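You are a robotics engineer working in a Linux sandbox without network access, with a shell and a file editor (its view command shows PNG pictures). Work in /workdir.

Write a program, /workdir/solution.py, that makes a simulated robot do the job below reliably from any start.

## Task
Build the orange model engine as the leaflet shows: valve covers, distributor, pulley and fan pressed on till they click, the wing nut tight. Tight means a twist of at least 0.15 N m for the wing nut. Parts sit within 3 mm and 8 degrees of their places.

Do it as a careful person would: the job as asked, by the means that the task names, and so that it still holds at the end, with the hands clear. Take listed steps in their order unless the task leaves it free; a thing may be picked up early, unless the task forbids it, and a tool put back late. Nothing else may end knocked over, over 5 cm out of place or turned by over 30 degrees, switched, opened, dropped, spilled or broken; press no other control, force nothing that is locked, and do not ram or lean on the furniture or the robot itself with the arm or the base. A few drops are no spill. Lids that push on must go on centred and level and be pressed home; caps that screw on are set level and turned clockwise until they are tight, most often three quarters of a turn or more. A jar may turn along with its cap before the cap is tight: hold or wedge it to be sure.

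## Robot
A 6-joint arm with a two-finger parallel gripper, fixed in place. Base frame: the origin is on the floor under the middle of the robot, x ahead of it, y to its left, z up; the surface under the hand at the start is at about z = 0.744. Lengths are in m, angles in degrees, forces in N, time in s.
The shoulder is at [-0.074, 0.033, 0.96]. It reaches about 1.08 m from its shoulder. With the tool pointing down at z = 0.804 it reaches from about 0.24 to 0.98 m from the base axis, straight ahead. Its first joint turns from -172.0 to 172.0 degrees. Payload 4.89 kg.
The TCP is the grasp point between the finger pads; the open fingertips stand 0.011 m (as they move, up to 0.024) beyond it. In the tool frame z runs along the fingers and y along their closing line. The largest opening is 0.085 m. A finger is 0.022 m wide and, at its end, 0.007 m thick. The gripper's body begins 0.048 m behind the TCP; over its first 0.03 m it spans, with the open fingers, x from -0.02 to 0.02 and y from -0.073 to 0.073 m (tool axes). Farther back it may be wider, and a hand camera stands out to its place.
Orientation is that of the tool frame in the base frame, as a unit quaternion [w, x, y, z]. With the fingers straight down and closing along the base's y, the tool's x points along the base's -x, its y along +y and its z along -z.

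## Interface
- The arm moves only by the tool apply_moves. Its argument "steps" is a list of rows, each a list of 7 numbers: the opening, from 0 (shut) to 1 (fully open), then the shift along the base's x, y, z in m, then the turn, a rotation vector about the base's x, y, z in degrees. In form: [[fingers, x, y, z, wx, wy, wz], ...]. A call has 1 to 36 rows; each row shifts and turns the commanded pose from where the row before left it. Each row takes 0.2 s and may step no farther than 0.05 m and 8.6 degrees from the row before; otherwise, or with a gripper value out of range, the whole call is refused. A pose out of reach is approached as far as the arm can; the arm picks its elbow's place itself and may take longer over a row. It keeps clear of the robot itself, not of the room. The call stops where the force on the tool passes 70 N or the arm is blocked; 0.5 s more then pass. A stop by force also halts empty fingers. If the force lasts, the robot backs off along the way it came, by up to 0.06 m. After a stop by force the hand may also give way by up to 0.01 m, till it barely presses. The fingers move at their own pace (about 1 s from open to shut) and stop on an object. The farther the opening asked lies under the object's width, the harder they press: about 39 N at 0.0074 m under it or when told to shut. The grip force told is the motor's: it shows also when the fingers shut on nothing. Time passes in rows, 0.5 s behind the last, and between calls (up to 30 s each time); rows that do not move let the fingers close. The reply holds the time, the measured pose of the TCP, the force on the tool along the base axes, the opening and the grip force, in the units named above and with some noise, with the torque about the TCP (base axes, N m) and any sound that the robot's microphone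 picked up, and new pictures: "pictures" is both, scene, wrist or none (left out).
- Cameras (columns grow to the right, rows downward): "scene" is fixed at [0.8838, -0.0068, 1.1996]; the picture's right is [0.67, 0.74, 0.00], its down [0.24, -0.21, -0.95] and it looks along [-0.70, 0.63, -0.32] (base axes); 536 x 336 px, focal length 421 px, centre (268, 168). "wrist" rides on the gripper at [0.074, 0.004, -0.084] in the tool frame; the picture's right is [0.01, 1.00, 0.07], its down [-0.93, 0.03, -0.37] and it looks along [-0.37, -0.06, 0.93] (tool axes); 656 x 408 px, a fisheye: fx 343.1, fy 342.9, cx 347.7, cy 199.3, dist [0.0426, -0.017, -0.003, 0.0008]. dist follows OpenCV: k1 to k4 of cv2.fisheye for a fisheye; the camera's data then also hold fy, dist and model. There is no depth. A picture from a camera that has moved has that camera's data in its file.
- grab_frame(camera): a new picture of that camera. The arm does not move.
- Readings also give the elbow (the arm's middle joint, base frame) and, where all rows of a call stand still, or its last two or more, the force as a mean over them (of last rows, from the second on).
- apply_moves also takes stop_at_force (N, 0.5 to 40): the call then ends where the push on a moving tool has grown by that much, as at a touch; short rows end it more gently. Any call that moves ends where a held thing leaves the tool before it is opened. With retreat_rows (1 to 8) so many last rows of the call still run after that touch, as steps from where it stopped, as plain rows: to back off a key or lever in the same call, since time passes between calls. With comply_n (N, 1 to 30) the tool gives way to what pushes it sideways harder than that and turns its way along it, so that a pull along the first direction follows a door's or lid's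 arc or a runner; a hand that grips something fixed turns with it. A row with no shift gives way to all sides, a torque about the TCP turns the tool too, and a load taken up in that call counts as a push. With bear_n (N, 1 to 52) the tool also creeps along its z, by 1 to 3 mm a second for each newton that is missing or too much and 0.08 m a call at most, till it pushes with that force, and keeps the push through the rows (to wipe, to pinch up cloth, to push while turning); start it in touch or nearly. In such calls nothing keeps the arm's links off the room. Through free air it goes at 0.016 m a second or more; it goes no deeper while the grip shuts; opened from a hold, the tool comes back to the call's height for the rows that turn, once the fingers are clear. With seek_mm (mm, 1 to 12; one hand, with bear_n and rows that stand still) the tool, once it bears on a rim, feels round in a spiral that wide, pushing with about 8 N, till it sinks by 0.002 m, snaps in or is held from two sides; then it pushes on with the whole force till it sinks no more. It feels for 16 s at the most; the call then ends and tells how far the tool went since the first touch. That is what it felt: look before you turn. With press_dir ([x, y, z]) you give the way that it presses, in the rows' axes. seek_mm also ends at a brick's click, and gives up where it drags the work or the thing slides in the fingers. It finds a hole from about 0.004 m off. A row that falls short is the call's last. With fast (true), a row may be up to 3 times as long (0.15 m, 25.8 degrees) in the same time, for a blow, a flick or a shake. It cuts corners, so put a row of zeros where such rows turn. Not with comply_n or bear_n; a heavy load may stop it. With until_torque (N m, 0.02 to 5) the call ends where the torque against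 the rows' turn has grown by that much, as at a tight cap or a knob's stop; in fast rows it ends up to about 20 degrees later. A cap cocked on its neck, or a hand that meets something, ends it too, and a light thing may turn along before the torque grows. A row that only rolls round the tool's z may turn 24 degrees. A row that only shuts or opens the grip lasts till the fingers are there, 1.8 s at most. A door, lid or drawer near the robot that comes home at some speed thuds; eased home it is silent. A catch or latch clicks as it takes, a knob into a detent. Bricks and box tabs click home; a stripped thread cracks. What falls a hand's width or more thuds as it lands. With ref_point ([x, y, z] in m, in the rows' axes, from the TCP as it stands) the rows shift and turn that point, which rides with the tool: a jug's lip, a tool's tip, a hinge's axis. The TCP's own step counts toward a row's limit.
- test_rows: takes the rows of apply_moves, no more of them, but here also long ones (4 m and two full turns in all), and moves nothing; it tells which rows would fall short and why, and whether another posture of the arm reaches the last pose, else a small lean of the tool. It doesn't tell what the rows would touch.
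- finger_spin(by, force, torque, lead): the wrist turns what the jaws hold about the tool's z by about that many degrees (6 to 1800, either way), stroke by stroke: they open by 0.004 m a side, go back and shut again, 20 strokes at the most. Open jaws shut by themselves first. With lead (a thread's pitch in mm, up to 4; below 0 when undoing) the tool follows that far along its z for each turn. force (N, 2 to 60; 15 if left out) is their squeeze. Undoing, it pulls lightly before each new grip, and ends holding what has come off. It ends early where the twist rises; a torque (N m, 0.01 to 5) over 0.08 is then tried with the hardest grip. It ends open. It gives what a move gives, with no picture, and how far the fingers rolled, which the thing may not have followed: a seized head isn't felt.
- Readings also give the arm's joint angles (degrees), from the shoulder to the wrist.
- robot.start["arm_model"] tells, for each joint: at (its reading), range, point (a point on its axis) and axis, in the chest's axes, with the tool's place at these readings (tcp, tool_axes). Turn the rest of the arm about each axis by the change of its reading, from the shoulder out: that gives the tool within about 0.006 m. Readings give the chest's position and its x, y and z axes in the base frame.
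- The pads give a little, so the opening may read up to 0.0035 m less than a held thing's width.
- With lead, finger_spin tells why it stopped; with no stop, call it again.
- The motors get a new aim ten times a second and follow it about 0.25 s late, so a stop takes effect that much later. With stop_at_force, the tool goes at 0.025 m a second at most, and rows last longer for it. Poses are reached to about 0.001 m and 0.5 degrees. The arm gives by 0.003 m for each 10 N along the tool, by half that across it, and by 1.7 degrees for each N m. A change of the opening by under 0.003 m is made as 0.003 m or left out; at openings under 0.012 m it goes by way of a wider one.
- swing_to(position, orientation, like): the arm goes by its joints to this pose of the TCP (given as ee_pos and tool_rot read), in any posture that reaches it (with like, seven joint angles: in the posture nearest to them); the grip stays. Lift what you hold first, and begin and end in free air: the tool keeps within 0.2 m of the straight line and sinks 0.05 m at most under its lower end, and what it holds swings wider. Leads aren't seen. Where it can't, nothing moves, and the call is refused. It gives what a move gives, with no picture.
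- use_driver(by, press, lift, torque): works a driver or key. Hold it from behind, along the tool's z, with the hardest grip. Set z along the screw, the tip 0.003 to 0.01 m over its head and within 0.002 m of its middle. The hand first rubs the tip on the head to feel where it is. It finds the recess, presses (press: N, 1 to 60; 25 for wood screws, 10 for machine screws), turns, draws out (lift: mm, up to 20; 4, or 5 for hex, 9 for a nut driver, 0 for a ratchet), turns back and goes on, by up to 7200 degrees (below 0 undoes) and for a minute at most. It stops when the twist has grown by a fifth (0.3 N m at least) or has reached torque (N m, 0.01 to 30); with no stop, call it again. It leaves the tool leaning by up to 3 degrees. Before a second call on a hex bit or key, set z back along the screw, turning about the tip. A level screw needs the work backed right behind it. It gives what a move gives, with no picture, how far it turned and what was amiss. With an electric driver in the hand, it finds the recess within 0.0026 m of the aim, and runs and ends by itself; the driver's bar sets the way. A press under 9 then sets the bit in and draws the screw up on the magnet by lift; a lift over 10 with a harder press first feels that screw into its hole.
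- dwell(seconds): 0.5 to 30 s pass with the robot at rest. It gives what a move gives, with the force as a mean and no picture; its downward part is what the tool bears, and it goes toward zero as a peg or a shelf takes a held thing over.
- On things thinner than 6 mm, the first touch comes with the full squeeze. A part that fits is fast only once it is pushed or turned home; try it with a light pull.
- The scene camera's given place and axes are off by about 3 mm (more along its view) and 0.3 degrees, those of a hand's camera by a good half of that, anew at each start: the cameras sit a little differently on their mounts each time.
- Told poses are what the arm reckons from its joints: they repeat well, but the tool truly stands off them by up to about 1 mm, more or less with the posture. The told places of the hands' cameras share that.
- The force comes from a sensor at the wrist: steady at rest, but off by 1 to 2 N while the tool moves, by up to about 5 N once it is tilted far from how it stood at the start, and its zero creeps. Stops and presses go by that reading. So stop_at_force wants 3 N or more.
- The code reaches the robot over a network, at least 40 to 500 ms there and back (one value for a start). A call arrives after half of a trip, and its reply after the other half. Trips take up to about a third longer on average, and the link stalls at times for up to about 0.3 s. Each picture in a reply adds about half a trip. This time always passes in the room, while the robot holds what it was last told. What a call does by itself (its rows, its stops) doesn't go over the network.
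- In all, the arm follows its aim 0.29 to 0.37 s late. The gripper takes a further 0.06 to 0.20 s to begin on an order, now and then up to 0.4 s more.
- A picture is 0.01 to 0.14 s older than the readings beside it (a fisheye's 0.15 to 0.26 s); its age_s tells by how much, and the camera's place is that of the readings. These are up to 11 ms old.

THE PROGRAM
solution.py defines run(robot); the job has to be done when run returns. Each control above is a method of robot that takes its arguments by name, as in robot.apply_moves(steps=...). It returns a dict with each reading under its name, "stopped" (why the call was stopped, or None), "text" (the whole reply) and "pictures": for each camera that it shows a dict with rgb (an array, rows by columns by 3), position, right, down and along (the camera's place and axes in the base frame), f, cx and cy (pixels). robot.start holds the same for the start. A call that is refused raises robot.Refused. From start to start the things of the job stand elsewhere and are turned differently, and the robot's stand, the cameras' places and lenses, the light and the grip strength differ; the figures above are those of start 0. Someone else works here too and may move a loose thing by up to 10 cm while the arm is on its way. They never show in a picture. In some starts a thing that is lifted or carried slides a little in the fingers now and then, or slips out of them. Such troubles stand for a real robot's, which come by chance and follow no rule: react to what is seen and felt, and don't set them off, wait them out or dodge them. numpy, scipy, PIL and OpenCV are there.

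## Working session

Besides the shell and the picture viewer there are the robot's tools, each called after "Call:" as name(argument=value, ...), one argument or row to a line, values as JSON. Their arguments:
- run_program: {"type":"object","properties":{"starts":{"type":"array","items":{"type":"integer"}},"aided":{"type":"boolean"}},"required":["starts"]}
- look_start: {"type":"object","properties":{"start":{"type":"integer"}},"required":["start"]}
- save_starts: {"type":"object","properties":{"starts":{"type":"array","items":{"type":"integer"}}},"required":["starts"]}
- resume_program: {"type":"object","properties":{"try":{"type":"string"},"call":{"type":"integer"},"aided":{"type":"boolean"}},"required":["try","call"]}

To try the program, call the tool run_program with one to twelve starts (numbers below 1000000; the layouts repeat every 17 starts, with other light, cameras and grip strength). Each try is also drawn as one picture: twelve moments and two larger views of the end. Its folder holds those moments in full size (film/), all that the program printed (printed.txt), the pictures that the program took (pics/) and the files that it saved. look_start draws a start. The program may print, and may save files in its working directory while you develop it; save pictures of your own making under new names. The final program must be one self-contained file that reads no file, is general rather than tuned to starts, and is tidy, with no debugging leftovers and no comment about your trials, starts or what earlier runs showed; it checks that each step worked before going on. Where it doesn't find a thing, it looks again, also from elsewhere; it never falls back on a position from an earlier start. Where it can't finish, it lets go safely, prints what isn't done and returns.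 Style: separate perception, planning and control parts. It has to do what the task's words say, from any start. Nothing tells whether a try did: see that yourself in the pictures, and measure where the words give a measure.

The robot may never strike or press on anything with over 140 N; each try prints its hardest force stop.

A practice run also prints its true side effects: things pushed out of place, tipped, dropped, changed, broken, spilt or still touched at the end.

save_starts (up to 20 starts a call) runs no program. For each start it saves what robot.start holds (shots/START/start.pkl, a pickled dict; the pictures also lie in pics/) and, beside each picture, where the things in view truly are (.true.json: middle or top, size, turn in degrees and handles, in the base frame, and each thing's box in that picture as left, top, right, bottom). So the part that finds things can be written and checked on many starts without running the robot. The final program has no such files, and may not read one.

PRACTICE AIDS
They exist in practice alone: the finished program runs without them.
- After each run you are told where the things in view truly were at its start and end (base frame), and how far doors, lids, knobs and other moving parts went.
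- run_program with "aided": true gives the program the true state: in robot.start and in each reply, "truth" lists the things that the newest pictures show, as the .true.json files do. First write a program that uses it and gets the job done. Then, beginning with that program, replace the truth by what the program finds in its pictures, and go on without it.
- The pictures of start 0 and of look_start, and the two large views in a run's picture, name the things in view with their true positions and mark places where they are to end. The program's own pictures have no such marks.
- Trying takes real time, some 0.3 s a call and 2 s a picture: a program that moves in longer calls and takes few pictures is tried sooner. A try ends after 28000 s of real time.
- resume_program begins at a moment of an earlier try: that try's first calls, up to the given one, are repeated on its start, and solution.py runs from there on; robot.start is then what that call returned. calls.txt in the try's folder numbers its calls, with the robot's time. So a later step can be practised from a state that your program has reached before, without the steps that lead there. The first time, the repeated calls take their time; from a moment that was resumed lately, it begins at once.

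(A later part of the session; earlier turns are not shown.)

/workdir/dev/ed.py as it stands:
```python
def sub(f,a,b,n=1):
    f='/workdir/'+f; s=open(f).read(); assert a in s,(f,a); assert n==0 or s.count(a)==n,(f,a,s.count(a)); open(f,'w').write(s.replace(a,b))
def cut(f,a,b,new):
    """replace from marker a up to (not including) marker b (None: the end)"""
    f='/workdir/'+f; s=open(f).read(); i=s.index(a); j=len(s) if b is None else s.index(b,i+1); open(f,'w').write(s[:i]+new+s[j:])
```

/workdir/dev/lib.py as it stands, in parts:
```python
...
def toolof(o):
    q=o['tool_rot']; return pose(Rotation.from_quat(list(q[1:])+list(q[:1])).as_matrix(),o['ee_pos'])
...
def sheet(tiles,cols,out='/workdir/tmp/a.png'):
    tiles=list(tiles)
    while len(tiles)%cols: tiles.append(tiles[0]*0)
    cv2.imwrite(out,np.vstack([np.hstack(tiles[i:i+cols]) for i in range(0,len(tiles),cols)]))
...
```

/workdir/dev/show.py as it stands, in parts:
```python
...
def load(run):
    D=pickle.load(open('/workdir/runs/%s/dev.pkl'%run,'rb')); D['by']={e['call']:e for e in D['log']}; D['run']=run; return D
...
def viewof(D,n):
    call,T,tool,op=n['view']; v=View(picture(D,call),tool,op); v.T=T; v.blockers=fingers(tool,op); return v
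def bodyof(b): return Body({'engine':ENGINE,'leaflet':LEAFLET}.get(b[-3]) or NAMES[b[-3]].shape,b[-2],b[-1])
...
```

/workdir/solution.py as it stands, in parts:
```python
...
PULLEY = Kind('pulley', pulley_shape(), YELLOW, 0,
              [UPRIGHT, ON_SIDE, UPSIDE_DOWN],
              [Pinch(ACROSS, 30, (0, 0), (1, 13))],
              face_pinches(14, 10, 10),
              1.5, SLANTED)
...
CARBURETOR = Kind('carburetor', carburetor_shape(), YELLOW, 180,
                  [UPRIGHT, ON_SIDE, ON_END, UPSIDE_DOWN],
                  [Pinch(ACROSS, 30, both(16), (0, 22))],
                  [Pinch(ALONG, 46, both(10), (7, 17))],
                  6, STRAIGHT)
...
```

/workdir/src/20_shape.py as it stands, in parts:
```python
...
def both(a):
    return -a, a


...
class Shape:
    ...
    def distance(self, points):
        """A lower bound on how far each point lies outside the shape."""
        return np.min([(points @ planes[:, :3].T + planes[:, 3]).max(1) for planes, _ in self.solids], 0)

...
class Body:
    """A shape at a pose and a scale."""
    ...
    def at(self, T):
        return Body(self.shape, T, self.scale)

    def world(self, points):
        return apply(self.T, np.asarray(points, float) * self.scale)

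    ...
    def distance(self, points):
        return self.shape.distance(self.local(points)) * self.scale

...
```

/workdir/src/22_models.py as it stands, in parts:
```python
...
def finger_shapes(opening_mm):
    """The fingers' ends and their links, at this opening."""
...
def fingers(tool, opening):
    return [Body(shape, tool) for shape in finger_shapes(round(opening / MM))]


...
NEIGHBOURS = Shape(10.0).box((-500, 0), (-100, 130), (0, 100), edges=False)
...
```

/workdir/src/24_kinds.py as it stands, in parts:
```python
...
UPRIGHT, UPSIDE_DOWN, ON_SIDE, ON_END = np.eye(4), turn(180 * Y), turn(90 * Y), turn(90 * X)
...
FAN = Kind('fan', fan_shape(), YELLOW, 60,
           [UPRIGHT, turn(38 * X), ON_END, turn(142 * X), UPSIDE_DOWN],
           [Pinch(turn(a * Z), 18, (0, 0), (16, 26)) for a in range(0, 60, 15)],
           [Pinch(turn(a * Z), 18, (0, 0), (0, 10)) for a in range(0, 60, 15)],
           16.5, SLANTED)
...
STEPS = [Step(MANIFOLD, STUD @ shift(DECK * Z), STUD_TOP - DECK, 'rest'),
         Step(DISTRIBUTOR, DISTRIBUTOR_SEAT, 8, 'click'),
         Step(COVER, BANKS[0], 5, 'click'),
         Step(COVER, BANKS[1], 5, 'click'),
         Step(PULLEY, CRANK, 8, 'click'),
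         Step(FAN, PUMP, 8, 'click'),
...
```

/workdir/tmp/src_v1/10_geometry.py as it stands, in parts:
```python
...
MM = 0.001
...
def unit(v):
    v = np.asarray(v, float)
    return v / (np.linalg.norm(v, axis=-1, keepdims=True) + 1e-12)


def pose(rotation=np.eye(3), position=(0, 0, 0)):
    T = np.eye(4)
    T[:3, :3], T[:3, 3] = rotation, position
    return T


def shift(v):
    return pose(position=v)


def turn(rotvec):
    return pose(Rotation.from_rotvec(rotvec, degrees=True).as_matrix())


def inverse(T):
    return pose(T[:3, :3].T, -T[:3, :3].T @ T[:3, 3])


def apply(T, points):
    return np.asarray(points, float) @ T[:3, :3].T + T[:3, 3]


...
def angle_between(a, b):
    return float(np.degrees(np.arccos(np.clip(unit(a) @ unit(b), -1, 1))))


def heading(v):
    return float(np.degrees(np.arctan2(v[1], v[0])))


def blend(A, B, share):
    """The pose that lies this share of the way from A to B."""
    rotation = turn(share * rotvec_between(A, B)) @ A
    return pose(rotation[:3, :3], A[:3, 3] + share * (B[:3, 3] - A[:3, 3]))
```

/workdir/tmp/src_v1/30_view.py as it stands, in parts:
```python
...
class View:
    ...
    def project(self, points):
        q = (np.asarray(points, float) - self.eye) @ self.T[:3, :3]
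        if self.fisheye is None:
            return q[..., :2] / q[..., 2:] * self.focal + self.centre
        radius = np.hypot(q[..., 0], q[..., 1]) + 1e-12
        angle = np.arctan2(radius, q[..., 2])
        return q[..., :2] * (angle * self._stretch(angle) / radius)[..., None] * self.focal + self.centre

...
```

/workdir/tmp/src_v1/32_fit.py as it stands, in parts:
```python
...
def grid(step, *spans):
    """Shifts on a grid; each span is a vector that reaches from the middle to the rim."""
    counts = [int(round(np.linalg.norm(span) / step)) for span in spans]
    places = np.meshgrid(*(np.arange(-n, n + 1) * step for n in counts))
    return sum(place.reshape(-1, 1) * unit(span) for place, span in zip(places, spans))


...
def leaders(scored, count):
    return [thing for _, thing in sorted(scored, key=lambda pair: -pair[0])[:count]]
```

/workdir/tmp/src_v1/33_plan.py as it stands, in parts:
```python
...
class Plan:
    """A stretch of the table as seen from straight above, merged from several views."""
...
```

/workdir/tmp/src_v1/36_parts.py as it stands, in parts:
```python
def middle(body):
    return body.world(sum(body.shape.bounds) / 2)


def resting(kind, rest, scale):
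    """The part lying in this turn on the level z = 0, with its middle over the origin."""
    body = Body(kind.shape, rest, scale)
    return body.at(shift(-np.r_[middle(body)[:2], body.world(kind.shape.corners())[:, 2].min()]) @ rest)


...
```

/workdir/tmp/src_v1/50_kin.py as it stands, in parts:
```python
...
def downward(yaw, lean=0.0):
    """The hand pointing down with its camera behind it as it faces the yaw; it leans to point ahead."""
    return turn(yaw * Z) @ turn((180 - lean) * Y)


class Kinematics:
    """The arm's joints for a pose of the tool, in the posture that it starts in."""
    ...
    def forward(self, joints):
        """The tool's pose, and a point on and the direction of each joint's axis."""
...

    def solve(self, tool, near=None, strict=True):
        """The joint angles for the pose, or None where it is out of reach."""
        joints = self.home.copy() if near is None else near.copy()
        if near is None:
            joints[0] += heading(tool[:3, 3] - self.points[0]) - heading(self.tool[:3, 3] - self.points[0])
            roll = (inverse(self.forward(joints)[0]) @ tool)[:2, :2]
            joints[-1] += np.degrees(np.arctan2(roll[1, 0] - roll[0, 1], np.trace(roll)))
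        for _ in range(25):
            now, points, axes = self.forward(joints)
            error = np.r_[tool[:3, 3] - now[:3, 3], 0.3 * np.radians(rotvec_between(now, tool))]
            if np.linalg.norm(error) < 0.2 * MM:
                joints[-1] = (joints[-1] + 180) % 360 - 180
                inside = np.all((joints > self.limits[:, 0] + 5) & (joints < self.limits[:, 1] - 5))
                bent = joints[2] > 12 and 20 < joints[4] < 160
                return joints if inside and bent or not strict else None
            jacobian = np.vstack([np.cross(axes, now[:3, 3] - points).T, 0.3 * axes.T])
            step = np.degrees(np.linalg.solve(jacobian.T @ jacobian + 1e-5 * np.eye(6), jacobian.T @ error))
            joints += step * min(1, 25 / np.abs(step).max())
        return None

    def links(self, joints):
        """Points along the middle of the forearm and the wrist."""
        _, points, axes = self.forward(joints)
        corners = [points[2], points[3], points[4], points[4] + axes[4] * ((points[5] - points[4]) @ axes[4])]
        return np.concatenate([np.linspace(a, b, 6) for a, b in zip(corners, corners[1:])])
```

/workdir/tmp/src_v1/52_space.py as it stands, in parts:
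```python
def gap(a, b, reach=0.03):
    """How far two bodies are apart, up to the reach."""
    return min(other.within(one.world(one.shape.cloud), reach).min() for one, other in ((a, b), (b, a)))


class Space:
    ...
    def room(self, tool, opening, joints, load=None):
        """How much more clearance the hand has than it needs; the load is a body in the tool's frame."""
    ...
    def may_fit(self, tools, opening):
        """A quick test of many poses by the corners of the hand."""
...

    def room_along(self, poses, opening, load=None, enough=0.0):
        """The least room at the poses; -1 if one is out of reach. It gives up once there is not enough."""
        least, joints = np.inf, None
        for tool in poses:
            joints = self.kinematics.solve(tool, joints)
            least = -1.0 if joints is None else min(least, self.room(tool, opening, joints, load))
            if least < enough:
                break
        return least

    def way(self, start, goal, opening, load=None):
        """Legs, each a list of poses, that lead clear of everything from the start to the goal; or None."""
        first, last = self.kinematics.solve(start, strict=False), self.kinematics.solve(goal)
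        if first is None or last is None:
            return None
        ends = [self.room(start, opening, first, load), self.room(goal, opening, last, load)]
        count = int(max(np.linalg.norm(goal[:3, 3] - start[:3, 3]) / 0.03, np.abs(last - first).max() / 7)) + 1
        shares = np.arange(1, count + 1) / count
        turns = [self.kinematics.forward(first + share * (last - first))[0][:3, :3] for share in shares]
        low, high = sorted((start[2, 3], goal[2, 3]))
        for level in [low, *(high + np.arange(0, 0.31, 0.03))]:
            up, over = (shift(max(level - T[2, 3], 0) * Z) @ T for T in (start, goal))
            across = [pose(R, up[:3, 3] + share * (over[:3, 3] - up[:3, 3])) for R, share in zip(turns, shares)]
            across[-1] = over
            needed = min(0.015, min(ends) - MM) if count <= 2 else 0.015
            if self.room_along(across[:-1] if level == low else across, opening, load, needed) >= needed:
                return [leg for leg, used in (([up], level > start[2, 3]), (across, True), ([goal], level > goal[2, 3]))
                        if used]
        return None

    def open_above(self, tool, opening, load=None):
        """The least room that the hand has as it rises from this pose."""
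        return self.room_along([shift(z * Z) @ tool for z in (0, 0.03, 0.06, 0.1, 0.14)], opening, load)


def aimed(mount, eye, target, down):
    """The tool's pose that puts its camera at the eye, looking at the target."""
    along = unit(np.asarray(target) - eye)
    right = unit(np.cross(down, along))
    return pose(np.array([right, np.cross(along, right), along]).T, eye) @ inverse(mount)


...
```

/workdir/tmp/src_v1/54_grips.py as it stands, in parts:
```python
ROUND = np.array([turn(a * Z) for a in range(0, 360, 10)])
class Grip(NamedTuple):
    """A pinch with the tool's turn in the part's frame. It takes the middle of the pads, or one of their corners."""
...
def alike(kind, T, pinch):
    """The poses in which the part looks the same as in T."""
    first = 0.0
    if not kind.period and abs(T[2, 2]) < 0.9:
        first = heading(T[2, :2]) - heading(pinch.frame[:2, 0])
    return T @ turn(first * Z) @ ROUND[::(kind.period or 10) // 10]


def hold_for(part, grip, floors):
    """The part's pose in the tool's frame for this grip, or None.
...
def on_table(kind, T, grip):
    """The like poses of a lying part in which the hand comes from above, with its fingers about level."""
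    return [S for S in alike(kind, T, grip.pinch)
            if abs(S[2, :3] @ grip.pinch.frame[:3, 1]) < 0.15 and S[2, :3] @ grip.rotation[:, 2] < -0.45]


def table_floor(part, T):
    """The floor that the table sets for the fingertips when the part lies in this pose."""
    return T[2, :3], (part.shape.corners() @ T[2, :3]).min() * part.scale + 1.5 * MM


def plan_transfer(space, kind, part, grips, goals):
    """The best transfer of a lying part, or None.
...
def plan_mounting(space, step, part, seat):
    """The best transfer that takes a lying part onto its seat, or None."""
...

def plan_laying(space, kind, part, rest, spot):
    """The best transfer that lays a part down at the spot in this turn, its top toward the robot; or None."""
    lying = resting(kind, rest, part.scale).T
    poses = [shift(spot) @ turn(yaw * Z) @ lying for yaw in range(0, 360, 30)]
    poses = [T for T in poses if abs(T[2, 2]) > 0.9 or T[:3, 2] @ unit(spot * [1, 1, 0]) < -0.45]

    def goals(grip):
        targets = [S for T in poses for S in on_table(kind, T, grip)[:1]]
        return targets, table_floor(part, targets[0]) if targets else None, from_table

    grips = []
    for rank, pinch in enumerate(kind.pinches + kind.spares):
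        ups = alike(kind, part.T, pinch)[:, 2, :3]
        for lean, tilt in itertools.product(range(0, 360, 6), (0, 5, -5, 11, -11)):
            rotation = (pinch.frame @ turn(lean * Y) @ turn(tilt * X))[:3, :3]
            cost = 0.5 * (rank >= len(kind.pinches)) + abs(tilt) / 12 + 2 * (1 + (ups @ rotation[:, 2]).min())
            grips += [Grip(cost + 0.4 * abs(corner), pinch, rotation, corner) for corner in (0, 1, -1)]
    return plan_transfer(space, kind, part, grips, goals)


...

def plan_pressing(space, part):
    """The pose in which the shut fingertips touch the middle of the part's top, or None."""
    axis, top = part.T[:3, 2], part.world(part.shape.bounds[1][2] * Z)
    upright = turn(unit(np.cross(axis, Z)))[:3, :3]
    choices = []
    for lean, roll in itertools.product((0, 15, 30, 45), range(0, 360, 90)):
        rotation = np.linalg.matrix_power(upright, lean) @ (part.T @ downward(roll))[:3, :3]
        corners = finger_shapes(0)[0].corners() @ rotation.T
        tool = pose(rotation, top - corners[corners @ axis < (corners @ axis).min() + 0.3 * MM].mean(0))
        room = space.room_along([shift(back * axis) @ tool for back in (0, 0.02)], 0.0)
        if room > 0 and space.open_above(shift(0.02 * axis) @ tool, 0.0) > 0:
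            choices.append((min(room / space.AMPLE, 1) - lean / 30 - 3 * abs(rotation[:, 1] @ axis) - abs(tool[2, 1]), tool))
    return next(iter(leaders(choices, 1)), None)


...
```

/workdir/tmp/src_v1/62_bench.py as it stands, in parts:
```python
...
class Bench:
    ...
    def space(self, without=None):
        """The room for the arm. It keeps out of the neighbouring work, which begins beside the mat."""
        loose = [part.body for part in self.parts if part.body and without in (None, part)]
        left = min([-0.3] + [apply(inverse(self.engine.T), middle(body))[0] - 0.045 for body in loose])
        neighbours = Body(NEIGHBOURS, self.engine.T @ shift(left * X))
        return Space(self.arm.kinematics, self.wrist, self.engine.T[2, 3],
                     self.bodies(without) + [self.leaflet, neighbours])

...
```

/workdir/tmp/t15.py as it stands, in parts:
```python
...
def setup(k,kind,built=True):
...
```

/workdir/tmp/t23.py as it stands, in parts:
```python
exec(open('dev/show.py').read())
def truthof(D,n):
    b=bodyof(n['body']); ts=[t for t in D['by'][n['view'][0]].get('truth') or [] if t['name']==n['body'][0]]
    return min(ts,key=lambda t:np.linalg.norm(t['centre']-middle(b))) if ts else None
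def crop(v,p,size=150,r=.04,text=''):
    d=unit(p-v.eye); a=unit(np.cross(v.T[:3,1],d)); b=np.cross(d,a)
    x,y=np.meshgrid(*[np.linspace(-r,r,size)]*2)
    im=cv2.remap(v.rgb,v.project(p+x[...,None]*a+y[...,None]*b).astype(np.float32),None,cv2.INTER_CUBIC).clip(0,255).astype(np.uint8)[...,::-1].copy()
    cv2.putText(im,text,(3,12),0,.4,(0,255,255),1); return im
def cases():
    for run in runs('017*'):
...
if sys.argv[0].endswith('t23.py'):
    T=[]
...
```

View /workdir/tmp/a.png

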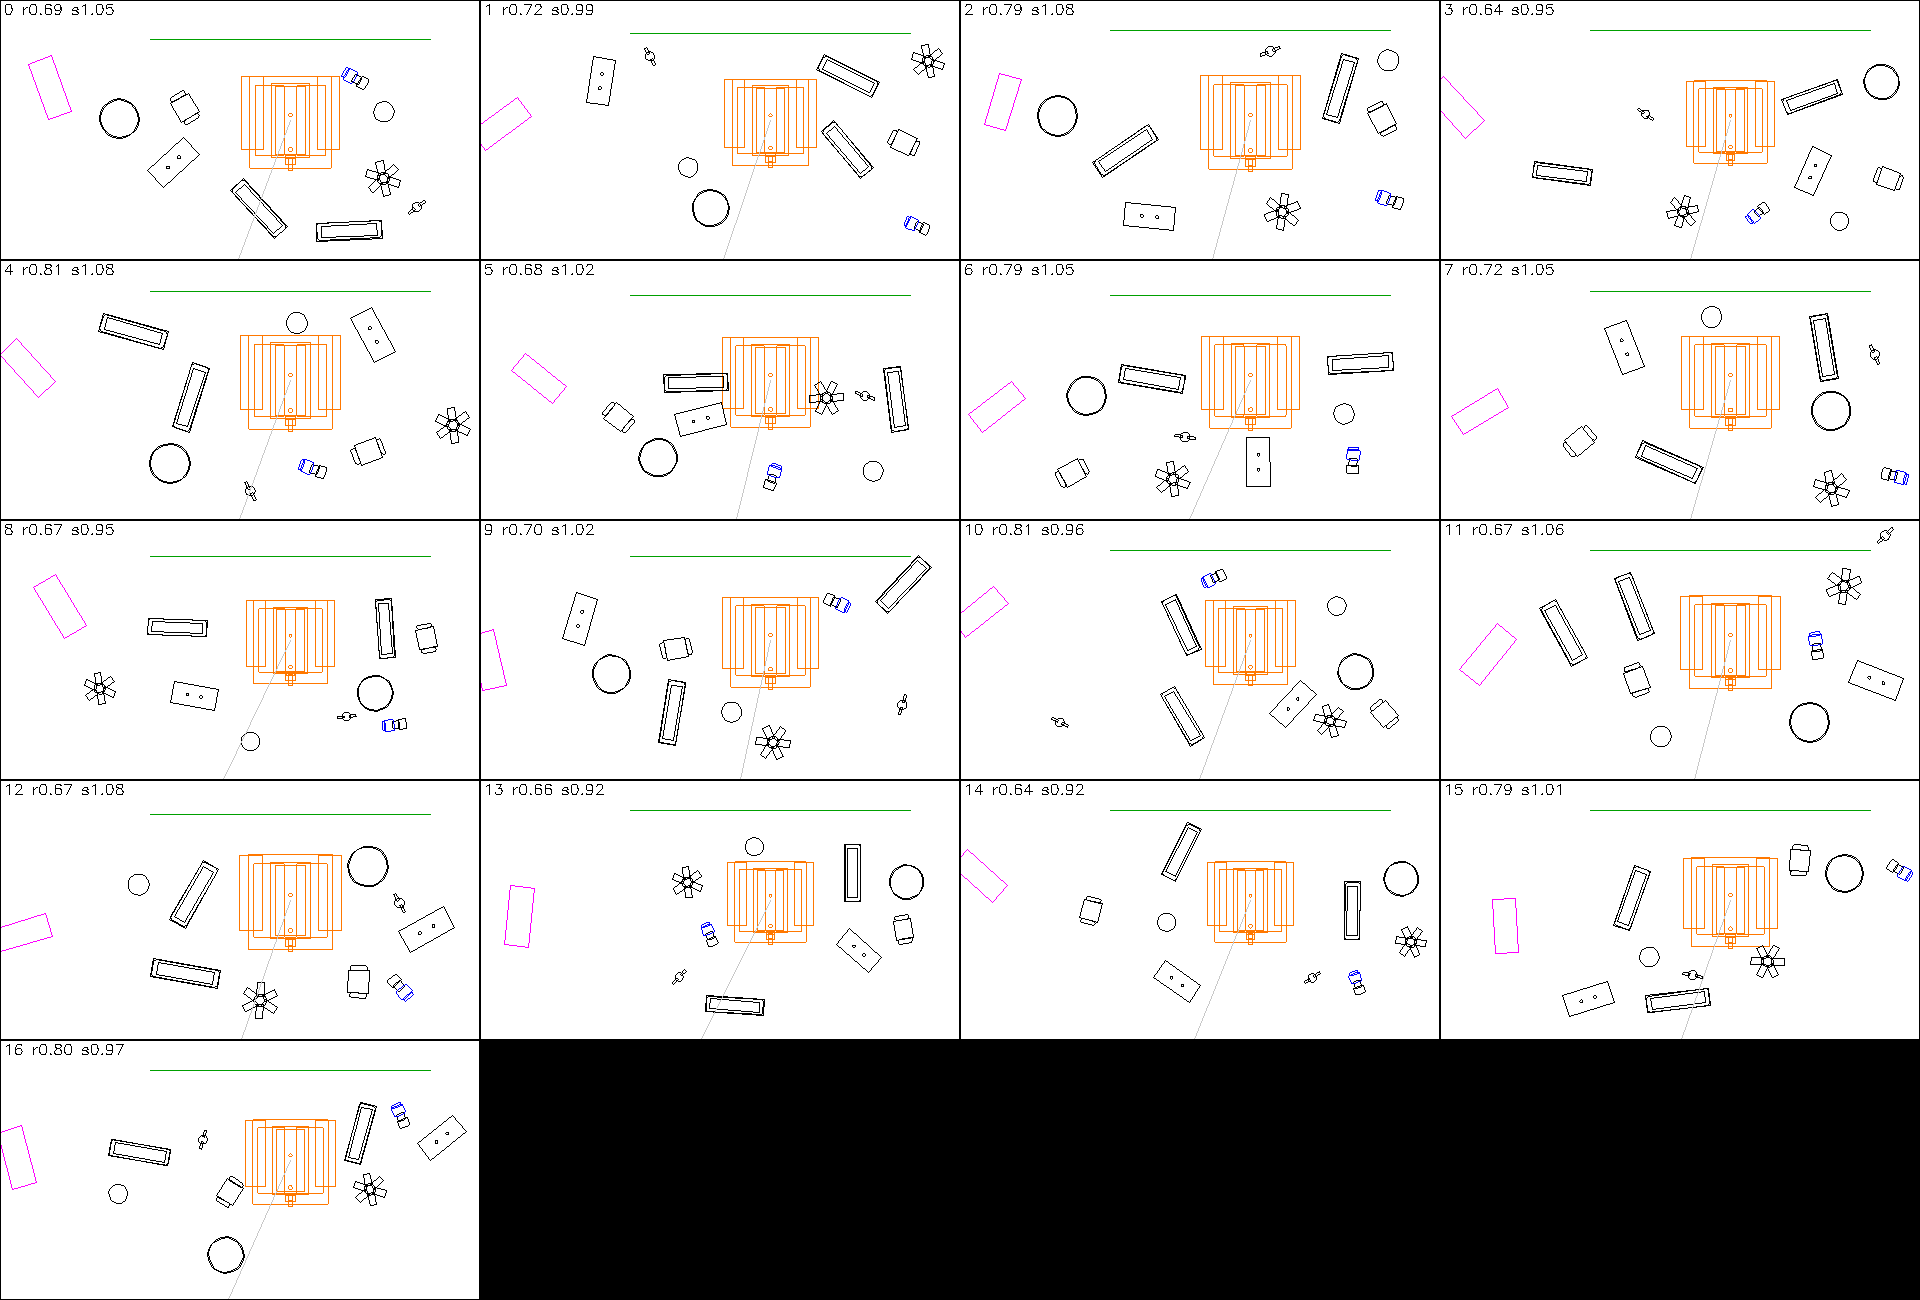

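```bash
cd /workdir && cat > tmp/t25.py <<'E'
__name__='x'; exec(open('tmp/t15.py').read())
for built in (True,False):
    kind=PULLEY; E,sp,b=setup(4,kind,built); res=[]; print(built,apply(inverse(E.T),b.T[:3,3]))
    pinch=kind.pinches[0]
    for lean in range(-24,25,6):
      for tilt in (0,5,-5):
        for corner in (0,1,-1):
            g=Grip(0,pinch,(pinch.frame@turn((180+lean)*Y)@turn(tilt*X))[:3,:3],corner); h=hold_for(b,g,[table_floor(b,b.T)])
            if h is None: continue
            for T in alike(kind,b.T,pinch):
                tool=T@inverse(h); op=pinch.width*b.scale*MM+.006
                if abs((inverse(E.T)@tool)[0,1])<.9: continue
                gs=[min(gap(p,t) for t in sp.things) for p in fingers(tool,op)+[Body(sp.wrist,tool)]]
                res.append((min(gs),lean,tilt,corner,tool,np.round(np.array(gs)*1e3)))
    res=[r for r in res if r[0]>.002]; res.sort(key=lambda r:abs(r[1])+abs(r[2]))
    for r in res[:8]+res[-2:]: print('  ',r[1:4],r[5],'camdir %.0f'%heading((inverse(E.T)@r[4])[:3,0]),sp.kinematics.solve(r[4],strict=False),[round(1e3*sp.room_along([shift(z*Z)@r[4]],op)) for z in (0,.035,.065,.1,.135,.175)])
exec(open('dev/show.py').read())
for run in ('017_start18','017_start31'):
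    D=load(run); m=D['marks'][-1]; kin=Kinematics(m['start']); e=D['log'][-1]; print(e['joint angles'],kin.solve(toolof(e),strict=False),kin.solve(toolof(e)),kin.limits.tolist())
E
python tmp/t25.py
```

```text
True [0.009 0.088 0.   ]
   (12, -5, 1) [3. 4. 2.] camdir -81 [-13.794  69.941  30.035  87.364  93.106 -35.917] [-2, 1, 4, 5, -1000, -1000]
   (12, -5, 1) [5. 3. 3.] camdir -71 [-13.229  69.673  30.748  88.475  95.117 -45.159] [-1, 0, 3, 2, 18, -1000]
   (18, 0, 1) [6. 3. 5.] camdir -101 [-13.02   78.996  10.88   72.536  94.887 -15.267] [-1000, -1000, -1000, -1000, -1000, -1000]
   (18, 0, 1) [7. 9. 5.] camdir -91 [-12.255  77.093  15.038  75.757  97.571 -24.157] [1, -1000, -1000, -1000, -1000, -1000]
   (18, 0, 1) [6. 7. 5.] camdir -81 [-11.544  74.72   20.255  79.994 100.087 -33.206] [1, 6, -1000, -1000, -1000, -1000]
   (18, 0, -1) [6. 8. 3.] camdir -111 None [-1000, -1000, -1000, -1000, -1000, -1000]
   (18, 0, -1) [ 9. 15.  2.] camdir -101 None [-1000, -1000, -1000, -1000, -1000, -1000]
   (18, 0, -1) [12. 20.  3.] camdir -91 None [-1000, -1000, -1000, -1000, -1000, -1000]
   (24, -5, -1) [ 4. 10.  3.] camdir -101 None [-1000, -1000, -1000, -1000, -1000, -1000]
   (24, -5, -1) [ 6. 13.  3.] camdir -91 None [-1000, -1000, -1000, -1000, -1000, -1000]
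False [0.009 0.088 0.   ]
   (6, 5, -1) [6. 3. 3.] camdir -111 [-12.595  66.329  38.735  99.581  95.557  -5.583] [-1, 1, 5, 15, 26, 26]
   (6, 5, -1) [9. 9. 2.] camdir -101 [-12.243  65.531  40.618 101.676  96.397 -15.247] [-2, 2, 3, 19, 26, 26]
   (6, -5, 1) [3. 2. 5.] camdir -81 [-14.89   64.342  41.889  98.435  89.719 -37.639] [0, -2, 3, 5, 26, 26]
   (6, -5, -1) [10. 11.  3.] camdir -81 [-14.228  67.495  35.768  95.47   89.63  -36.984] [-1, 5, 5, 18, 26, -1000]
   (6, -5, -1) [6. 4. 4.] camdir -71 [-13.75   67.503  35.763  95.519  90.92  -46.418] [0, 10, 8, 13, 26, -1000]
   (12, 0, -1) [ 6.  5. 10.] camdir -111 [-13.903  73.285  23.534  84.907  91.427  -6.747] [2, 2, 6, -1000, -1000, -1000]
   (12, 0, -1) [ 9. 12. 10.] camdir -101 [-13.216  73.079  24.051  85.597  93.324 -15.872] [6, 6, 10, -1000, -1000, -1000]
   (12, 0, -1) [13. 16. 12.] camdir -91 [-12.559  72.314  25.787  87.248  95.142 -25.062] [8, 9, 13, 19, -1000, -1000]
   (24, -5, -1) [ 4. 10.  3.] camdir -101 None [-1000, -1000, -1000, -1000, -1000, -1000]
   (24, -5, -1) [ 6. 13.  3.] camdir -91 None [-1000, -1000, -1000, -1000, -1000, -1000]
[2.1, 6.7, 0.0, 137.3, 157.6, 13.4, 101.2] [  2.027   6.705 137.294 157.609  13.393 101.251] None [[-170.0, 170.0], [-95.0, 112.0], [2.0, 164.0], [-66.0, 273.0], [-170.0, 170.0], [-175.0, 175.0]]
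[27.0, 22.3, 0.0, 102.2, 96.6, 8.7, 58.4] [ 26.969  22.277 102.18   96.379   8.66   58.163] None [[-170.0, 170.0], [-95.0, 112.0], [2.0, 164.0], [-66.0, 273.0], [-170.0, 170.0], [-175.0, 175.0]]
```

```bash
cd /workdir && cat > tmp/e.py <<'E'
exec(open('dev/ed.py').read())
f='src/50_kin.py'
sub(f,'''    def solve(self, tool, near=None, strict=True):
        """The joint angles for the pose, or None where it is out of reach."""''','''    def solve(self, tool, near=None, care=1.0):
        """The joint angles for the pose, or None where it is out of reach; care scales the margins to the limits."""''')
sub(f,'''                inside = np.all((joints > self.limits[:, 0] + 5) & (joints < self.limits[:, 1] - 5))
                bent = joints[2] > 12 and 20 < joints[4] < 160
                return joints if inside and bent or not strict else None''','''                inside = np.all((joints > self.limits[:, 0] + 5 * care) & (joints < self.limits[:, 1] - 5 * care))
                bent = joints[2] > 16 * care and abs(joints[4] - 90) < 90 - 22 * care
                return joints if inside and bent or not care else None''')
sub(f,'''    def links(self, joints):''','''    def ascent(self, tool, height):
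        """Poses that lead up by this height, and toward the robot where the arm is too short to go straight up."""
        poses, inward = [], -5 * MM * unit(tool[:3, 3] * [1, 1, 0])
        count = int(np.ceil(height / 0.035))
        for _ in range(count):
            tool = shift(height / count * Z) @ tool
            nearer = (shift(k * inward) @ tool for k in range(10))
            tool = next((T for T in nearer if self.solve(T, care=0.6) is not None), tool)
            poses.append(tool)
        return poses

    def links(self, joints):''')
f='src/52_space.py'
sub(f,"def room_along(self, poses, opening, load=None, enough=0.0):","def room_along(self, poses, opening, load=None, enough=0.0, care=1.0):")
sub(f,"joints = self.kinematics.solve(tool, joints)","joints = self.kinematics.solve(tool, joints, care)")
cut(f,'    def way(','def aimed(','''    def way(self, start, goal, opening, load=None):
        """Legs, each a list of poses, that lead clear of everything from the start to the goal; or None."""
        first, last = self.kinematics.solve(start, care=0), self.kinematics.solve(goal, care=0.4)
        if first is None or last is None:
            return None
        ends = [self.room(start, opening, first, load), self.room(goal, opening, last, load)]
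        count = int(max(np.linalg.norm(goal[:3, 3] - start[:3, 3]) / 0.03, np.abs(last - first).max() / 7)) + 1
        shares = np.arange(1, count) / count
        turns = [self.kinematics.forward(first + share * (last - first))[0][:3, :3] for share in shares]
        low, high = sorted((start[2, 3], goal[2, 3]))
        margins = [min(0.015, min(ends) - MM)] if count <= 2 else [0.015, 0.006]
        for needed, level in itertools.product(margins, [low, *(high + np.arange(0, 0.31, 0.03))]):
            up, down = ([T] + self.kinematics.ascent(T, level - T[2, 3]) for T in (start, goal))
            across = [pose(R, blend(up[-1], down[-1], share)[:3, 3]) for R, share in zip(turns, shares)]
            if self.room_along(across + down[1:][-1:], opening, load, needed, 0.3) >= needed:
                return [leg for leg in (up[1:], across + down[-1:], down[-2::-1]) if leg]
        return None

    def open_above(self, tool, opening, load=None):
        """The least room that the hand has as it rises from this pose."""
        return self.room_along([tool] + self.kinematics.ascent(tool, 0.14), opening, load, care=0.5)

    def freedom(self, places):
        """How far from each place on the table a hand that leans any way stays clear of things."""
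        return np.min([thing.distance(places + z * Z) - 0.8 * z for thing in self.things for z in (0.01, 0.07)], 0)


''')
f='src/54_grips.py'
cut(f,'def plan_laying(','def plan_pressing(','''def plan_laying(space, kind, part, rest, spots):
    """The best transfer that lays a part down at one of the spots in this turn, handy for the next grip; or None."""
    lying = resting(kind, rest, part.scale).T
    poses = [shift(spot) @ turn(yaw * Z) @ lying for spot in spots for yaw in range(0, 360, 30)]
    outward = -0.45 if rest is kind.rests[0] else 0.3
    poses = [T for T in poses if abs(T[2, 2]) > 0.9 or T[:2, 2] @ unit(T[:2, 3]) < outward]

    def goals(grip):
        twists = [inverse(lying) @ S for S in on_table(kind, lying, grip)[:1]]
        targets = [T @ twist for T in poses for twist in twists]
        return targets, table_floor(part, targets[0]) if targets else None, from_table

    grips = []
    for rank, pinch in enumerate(kind.pinches + kind.spares):
        ups = [alike(kind, T, pinch)[:, 2, :3] for T in (part.T, lying)]
        for lean, tilt in itertools.product(range(0, 360, 6), (0, 5, -5, 11, -11)):
            rotation = (pinch.frame @ turn(lean * Y) @ turn(tilt * X))[:3, :3]
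            slant = sum(1 + (up @ rotation[:, 2]).min() for up in ups)
            cost = 0.5 * (rank >= len(kind.pinches)) + abs(tilt) / 12 + slant
            grips += [Grip(cost + 0.4 * abs(corner), pinch, rotation, corner) for corner in (0, 1, -1)]
    return plan_transfer(space, kind, part, grips, goals)


def free_spots(space, places, count=3):
    """The places with the most room around them, well apart from each other."""
    spots = []
    for place in places[np.argsort(-space.freedom(places))]:
        if len(spots) < count and all(np.linalg.norm(place - spot) > 0.06 for spot in spots):
            spots.append(place)
    return spots


def rest_of(kind, part):
    """The number of the kind's rest that is nearest to how the part lies."""
    ups = (part.T @ ROUND[::(kind.period or 10) // 10])[:, 2, :3]
    return int(np.argmax([(ups @ rest[2, :3]).max() for rest in kind.rests]))


class Shove(NamedTuple):
    """A stroke of the shut fingers along the table."""
    tool: np.ndarray
    stroke: np.ndarray


def plan_shove(space, part, places):
    """The stroke that pushes a part which cannot be gripped to where it is freest, near one of the places; or None."""
    cloud, centre = part.world(part.shape.cloud), middle(part)
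    footprint = cloud[::len(cloud) // 60 + 1] * [1, 1, 0] + space.table * Z
    strokes = [length * turn(a * Z)[:3, 0] for length in (0.03, 0.06, 0.09) for a in range(0, 360, 15)]
    near = cKDTree(places[:, :2]).query
    gains = [(space.freedom(footprint + stroke).mean() - 2 * near((centre + stroke)[:2])[0], stroke) for stroke in strokes]
    hands = sorted(itertools.product((0, 15, -15, 30, -30, 45), (0, 12, -12), (0, 8, -8), range(0, 360, 90)),
                   key=lambda hand: np.abs(hand[:3]) @ (1, 1.5, 3))
    tips = finger_shapes(0)[0].cloud
    for stroke in leaders(gains, len(gains) * 2 // 3):
        ahead = unit(stroke)
        if any(gap(part.at(shift(share * stroke) @ part.T), thing) < min(gap(part, thing) - 1 * MM, 2 * MM)
               for thing in space.things for share in (0.25, 0.5, 0.75, 1)):
            continue
        for lean, tilt, aside, swing in hands:
            rotation = (downward(heading(ahead) + swing, lean) @ turn(tilt * X))[:3, :3]
            points = tips @ rotation.T
            points = points[points[:, 2] < points[:, 2].min() + np.ptp(cloud[:, 2])]
            place = centre - points.mean(0) + aside * MM * np.cross(Z, ahead)
            place += ((cloud @ ahead).min() - ((place + points) @ ahead).max() - 4 * MM) * ahead
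            place[2] = max(cloud[:, 2].min(), space.table) + 3 * MM - points[:, 2].min()
            tools = np.array([pose(rotation, place + share * stroke) for share in (0, 0.33, 0.66, 1)])
            if space.may_fit(tools, 0.0).all() and space.room_along(tools, 0.0) > 0 \\
                    and min(space.open_above(tool, 0.0) for tool in tools[::3]) > 0:
                return Shove(tools[0], stroke)
    return None


def plan_handling(space, step, part, seat, places, just_laid):
    """What to do next with a lying part: ('mount', transfer), ('lay', transfer) or ('shove', shove); or None.

    It is mounted if the hand gets at it well. Else it is laid at a free place, turned toward its usual rest."""
    kind, spots = step.kind, free_spots(space, places)
    direct = plan_mounting(space, step, part, seat)
    if not (direct and (just_laid or direct.source.cost < 1.6)):
        for rest in kind.rests[:max(rest_of(kind, part) + (not just_laid), 1)]:
            laying = plan_laying(space, kind, part, rest, spots)
            if laying and not (direct and laying.source.cost > direct.source.cost - 0.3):
                return 'lay', laying
    if direct:
        return 'mount', direct
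    shove = plan_shove(space, part, places)
    return shove and ('shove', shove)


''')
sub('src/24_kinds.py',"[UPRIGHT, turn(38 * X), ON_END, turn(142 * X), UPSIDE_DOWN]","[UPRIGHT, turn(38 * X), turn(72 * X), turn(142 * X), UPSIDE_DOWN]")
E
python tmp/e.py; cat > tmp/t26.py <<'E'
__name__='x'; exec(open('tmp/t15.py').read())
from multiprocessing import Pool
__name__='__main__'
def scene(ki,ri,seed):
    st=STEPS[ki]; kind=st.kind; rng=np.random.default_rng(seed*100+ki*10+ri); k=rng.integers(17)
    E,sp,b=setup(k,kind); sp.things.append(Body(NEIGHBOURS,E.T@shift(-.33*X))); r=resting(kind,kind.rests[ri],E.scale)
    while True:
        p=middle(b)*[1,1,0]+np.r_[rng.normal(0,.03,2),E.T[2,3]]; c=r.at(shift(p)@turn(rng.uniform(0,360)*Z)@r.T); q=apply(inverse(E.T),p)
        if min(gap(c,t) for t in sp.things)>0 and q[1]>-.17 and q[0]<.26: return k,E,sp,c
def one(a):
    ki,ri,seed=a; st=STEPS[ki]; kind=st.kind; k,E,sp,c=scene(*a); out='%s %s L%d %s:'%(a,kind.name[-6:],k,np.round(apply(inverse(E.T),middle(c))[:2]*1e3).astype(int)); t0=time.time()
    seat=E.T@pose(st.seat[:3,:3],st.seat[:3,3]*MM*E.scale); places=apply(E.T,grid(.02,.2*X,.06*Y)-.06*Y); laid=False
    for i in range(6):
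        pl=plan_handling(sp,st,c,seat,places,laid)
        if not pl: out+=' NONE!!!!'; break
        what,tr=pl; laid=what=='lay'
        if what=='mount': out+=' mount'; break
        if what=='shove': c=c.at(shift(tr.stroke)@c.T); out+=' shove'
        else:
            c=c.at(tr.target.part); out+=' lay%d(%.0f>%.0f)'%(rest_of(kind,c),angle_between(-tr.source.tool[:3,2],Z),angle_between(-tr.target.tool[:3,2],Z))
            if kind is FAN and rest_of(kind,c)==2: r=resting(kind,UPRIGHT,E.scale); c=r.at(shift(middle(c)*[1,1,0]+E.T[2,3]*Z)@r.T)
    else: out+=' LOOP!!!!'
    return out+' %.0fs'%(time.time()-t0)
if sys.argv[0].endswith('t26.py'):
  jobs=[(ki,ri,s) for ki in map(int,sys.argv[1].split(',')) for ri in range(len(STEPS[ki].kind.rests)) for s in range(int(sys.argv[2]),int(sys.argv[3]))]
  with Pool(2) as p:
    for o in p.imap(one,jobs): print(o,flush=True)
E
export OMP_NUM_THREADS=1 OPENBLAS_NUM_THREADS=1; timeout 570 python tmp/t26.py 0,1,2,4,5,6,7,8 0 1
```

```text
(0, 0, 0) nifold L14 [-116 -105]: mount 0s
(0, 1, 0) nifold L8 [-122  -80]: lay0(54>36) mount 5s
(0, 2, 0) nifold L14 [-129 -136]: mount 1s
(0, 3, 0) nifold L13 [ 180 -141]: lay1(36>36) lay0(36>54) mount 4s
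(0, 4, 0) nifold L12 [197   4]: lay1(42>48) lay0(42>48) mount 7s
(1, 0, 0) ibutor L13 [-91 -60]: lay0(9>9) mount 3s
(1, 1, 0) ibutor L2 [224 -68]: mount 2s
(1, 2, 0) ibutor L10 [-31 124]: lay0(42>51) mount 18s
(2, 0, 0)  cover L15 [-150   59]: mount 0s
(2, 1, 0)  cover L5 [-100  -22]: lay0(48>42) mount 1s
(2, 2, 0)  cover L13 [  -2 -160]: lay1(36>54) mount 3s
(2, 3, 0)  cover L0 [ -42 -137]: lay1(36>54) mount 2s
(4, 0, 0) pulley L9 [ -63 -149]: mount 2s
(4, 1, 0) pulley L11 [-101 -143]: mount 1s
(4, 2, 0) pulley L1 [-165  -72]: lay1(42>48) mount 1s
(5, 0, 0) fan L13 [-132    3]: mount 0s
(5, 1, 0) fan L6 [-138 -152]: mount 0s
(5, 2, 0) fan L16 [129 -41]: mount 0s
(5, 3, 0) fan L12 [ -75 -131]: lay2(34>36) mount 1s
(5, 4, 0) fan L5 [190 -35]: lay2(54>54) mount 2s
(6, 0, 0) uretor L2 [179  15]: mount 0s
(6, 1, 0) uretor L7 [-214 -103]: lay0(42>48) mount 1s
(6, 2, 0) uretor L7 [-262 -129]: mount 0s
(6, 3, 0) uretor L7 [-147 -100]: lay1(42>48) lay0(42>48) mount 3s
(7, 0, 0) leaner L10 [126 -28]: mount 1s
(7, 1, 0) leaner L16 [ -85 -139]: mount 1s
(8, 0, 0) ng nut L15 [ -57 -136]: mount 0s
(8, 1, 0) ng nut L0 [ 220 -153]: lay0(30>60) mount 0s
(8, 2, 0) ng nut L12 [193  34]: lay1(23>12) lay0(48>42) mount 1s
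(8, 3, 0) ng nut L12 [155  -7]: lay2(6>61) lay1(23>12) lay0(48>42) mount 1s
```

```bash
cd /workdir && export OMP_NUM_THREADS=1 OPENBLAS_NUM_THREADS=1; (timeout 3000 python tmp/t26.py 0,1,2,4,5,6,7,8 1 9 > tmp/t26.txt 2>&1 &); cat tmp/r1.py; echo; cat tmp/r2.py; cut -c1-170 runs/015_start3/notes.txt | head -40
```

```text
def resumed(f, part, transfer, seat):
    arm=f.arm; f.slide_on(part,seat)
    c=(arm.tool@f.load.T)[:3,3]; 
    def spin(a,dz,**o):
        n=int(abs(a)/8)+1
        return arm.send(arm.rows([shift(-dz*k/n*Z)@about(c,-a*k/n*Z)@arm.tool for k in range(1,n+1)],swing=8.4),**o)
    def say(t): print(t,mm(f.gap(seat)),arm.force,arm.torque,arm.reply['joint angles'][-1],mm(arm.opening),(arm.reply['stopped'] or '')[:60],arm.reply.get('heard'))
    a=90-arm.reply['joint angles'][-1]
    for k in range(16):
        s=spin(a,0.4*MM*a/180,until_torque=0.1) if a>0 else None; say('turn %d'%a)
        if s: break
        arm.set_grip(0.042); spin(-180,0); a=180
        v=arm.look(); b=fit(f.load.at(v.tool@f.load.T),[v],(.5,.5,2,.5,.5,10)); note('nut',body=b,view=v); print('  z',mm(DEV['truth']['wing nut'][0][2]-seat[2,3]-.007), mm(b.T[2,3]-seat[2,3]))
        arm.set_grip(0.003)
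    for k in range(30):
        arm.send([arm.row(rotvec=-4*Z)]+[arm.row()]*2); say('fine')
        if abs(arm.torque[2])>0.9 or arm.reply.get('heard'): break
    arm.look(); arm.set_grip(0.042); arm.look()

def resumed(f, part, transfer, seat):
    arm=f.arm; idle=arm.rest(); f.slide_on(part,seat); ax=seat[:3,2]
    def say(t,look=True):
        F=seat[:3,:3].T@(arm.force-idle); h=arm.reply.get('heard'); g=arm.reply['grasp_force']
        if look: arm.look()
        e=[x for x in DEV['log'][-1].get('truth') or [] if x['name']=='crank pulley']
        print(t,mm((inverse(seat)@arm.tool@f.load.T)[:3,3]),F,h,g,mm(arm.opening),e and look and (mm(apply(inverse(seat),e[0]['centre'])),e[0]['tilt']))
    print(seat[:3,:3].T@Z); say('on')
    for k in range(2): arm.send([arm.row(-2*MM*ax)]+[arm.row()]*2); say('push',False)
    arm.send([arm.row(3.5*MM*ax)]+[arm.row()]*2); say('back')
    arm.set_grip(transfer.width+.006); say('open'); arm.robot.dwell(seconds=5); say('5s'); arm.robot.dwell(seconds=15); say('20s')
    arm.set_grip(0); say('shut')
    for k in range(6):
        arm.send([arm.row(-2.5*MM*ax)]+[arm.row()]*2); c=arm.clicks; say('push',False)
        if c: break
    say('end')
308 peck [0.4 0.1 4.3] [0.85 0.88 1.2 ] True None
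312 nut err[ 0.2  0.3 -0.3]
317 nut err[-0.4  0.6 -0.3]
322 nut err[-1.5  1.2 -2.6]
327 nut err[-2.7  1.8  1.2]
332 nut err[-2.9  2.3  1.2]
337 nut err[-3.6  2.4  0.1]
342 nut err[-1.2  3.   2.4]
347 nut err[-2.2  1.4  2.7]
352 nut err[-1.8  1.3  0.1]
357 nut err[-2.5  1.8  2.2]
362 nut err[-2.4  1.6  1.7]
367 nut err[-1.4  1.3  3.5]
372 nut err[1.  3.3 3.8]
377 nut err[0.4 2.3 3.8]
```

```bash
cd /workdir && cat > tmp/t27.py <<'E'
exec(open('tmp/t23.py').read())
T=[]
for D,ns in cases():
    t=truthof(D,ns[0])
    if t['name']!='carburetor': continue
    kind=CARBURETOR; m=D['marks'][0]; E=bodyof(m['engine']); vs=[viewof(D,n) for n in ns]; c=np.array(t['centre']); F=shift((*c[:2],E.T[2,3]))
    g=resting(kind,kind.rests[0],E.scale); b=recognise(kind,Plan(vs,F,both(.05),both(.05),[E]),E.scale,[E],g.at(F@g.T))[0][1]
    for v in vs:
        for s in (-1,1):
            if unit(v.eye-c)@b.T[:3,0]*s>.35:
                y,z=np.meshgrid(np.arange(-25,25,.125),np.arange(25,-3,-.125)); P=b.world(np.stack([0*y+s*15.3,y,z],-1)*MM)
                im=cv2.remap(v.rgb,v.project(P).astype(np.float32),None,cv2.INTER_CUBIC).clip(0,255).astype(np.uint8)[...,::-1].copy()
                for zz in (0,11,22): cv2.line(im,(0,int((25-zz)*8)),(400,int((25-zz)*8)),(255,0,255),1)
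                cv2.circle(im,(200,int(12*8)),28,(0,0,255),1); T.append(im)
sheet(T,4)
E
python tmp/t27.py
```

```text
(no output)
```

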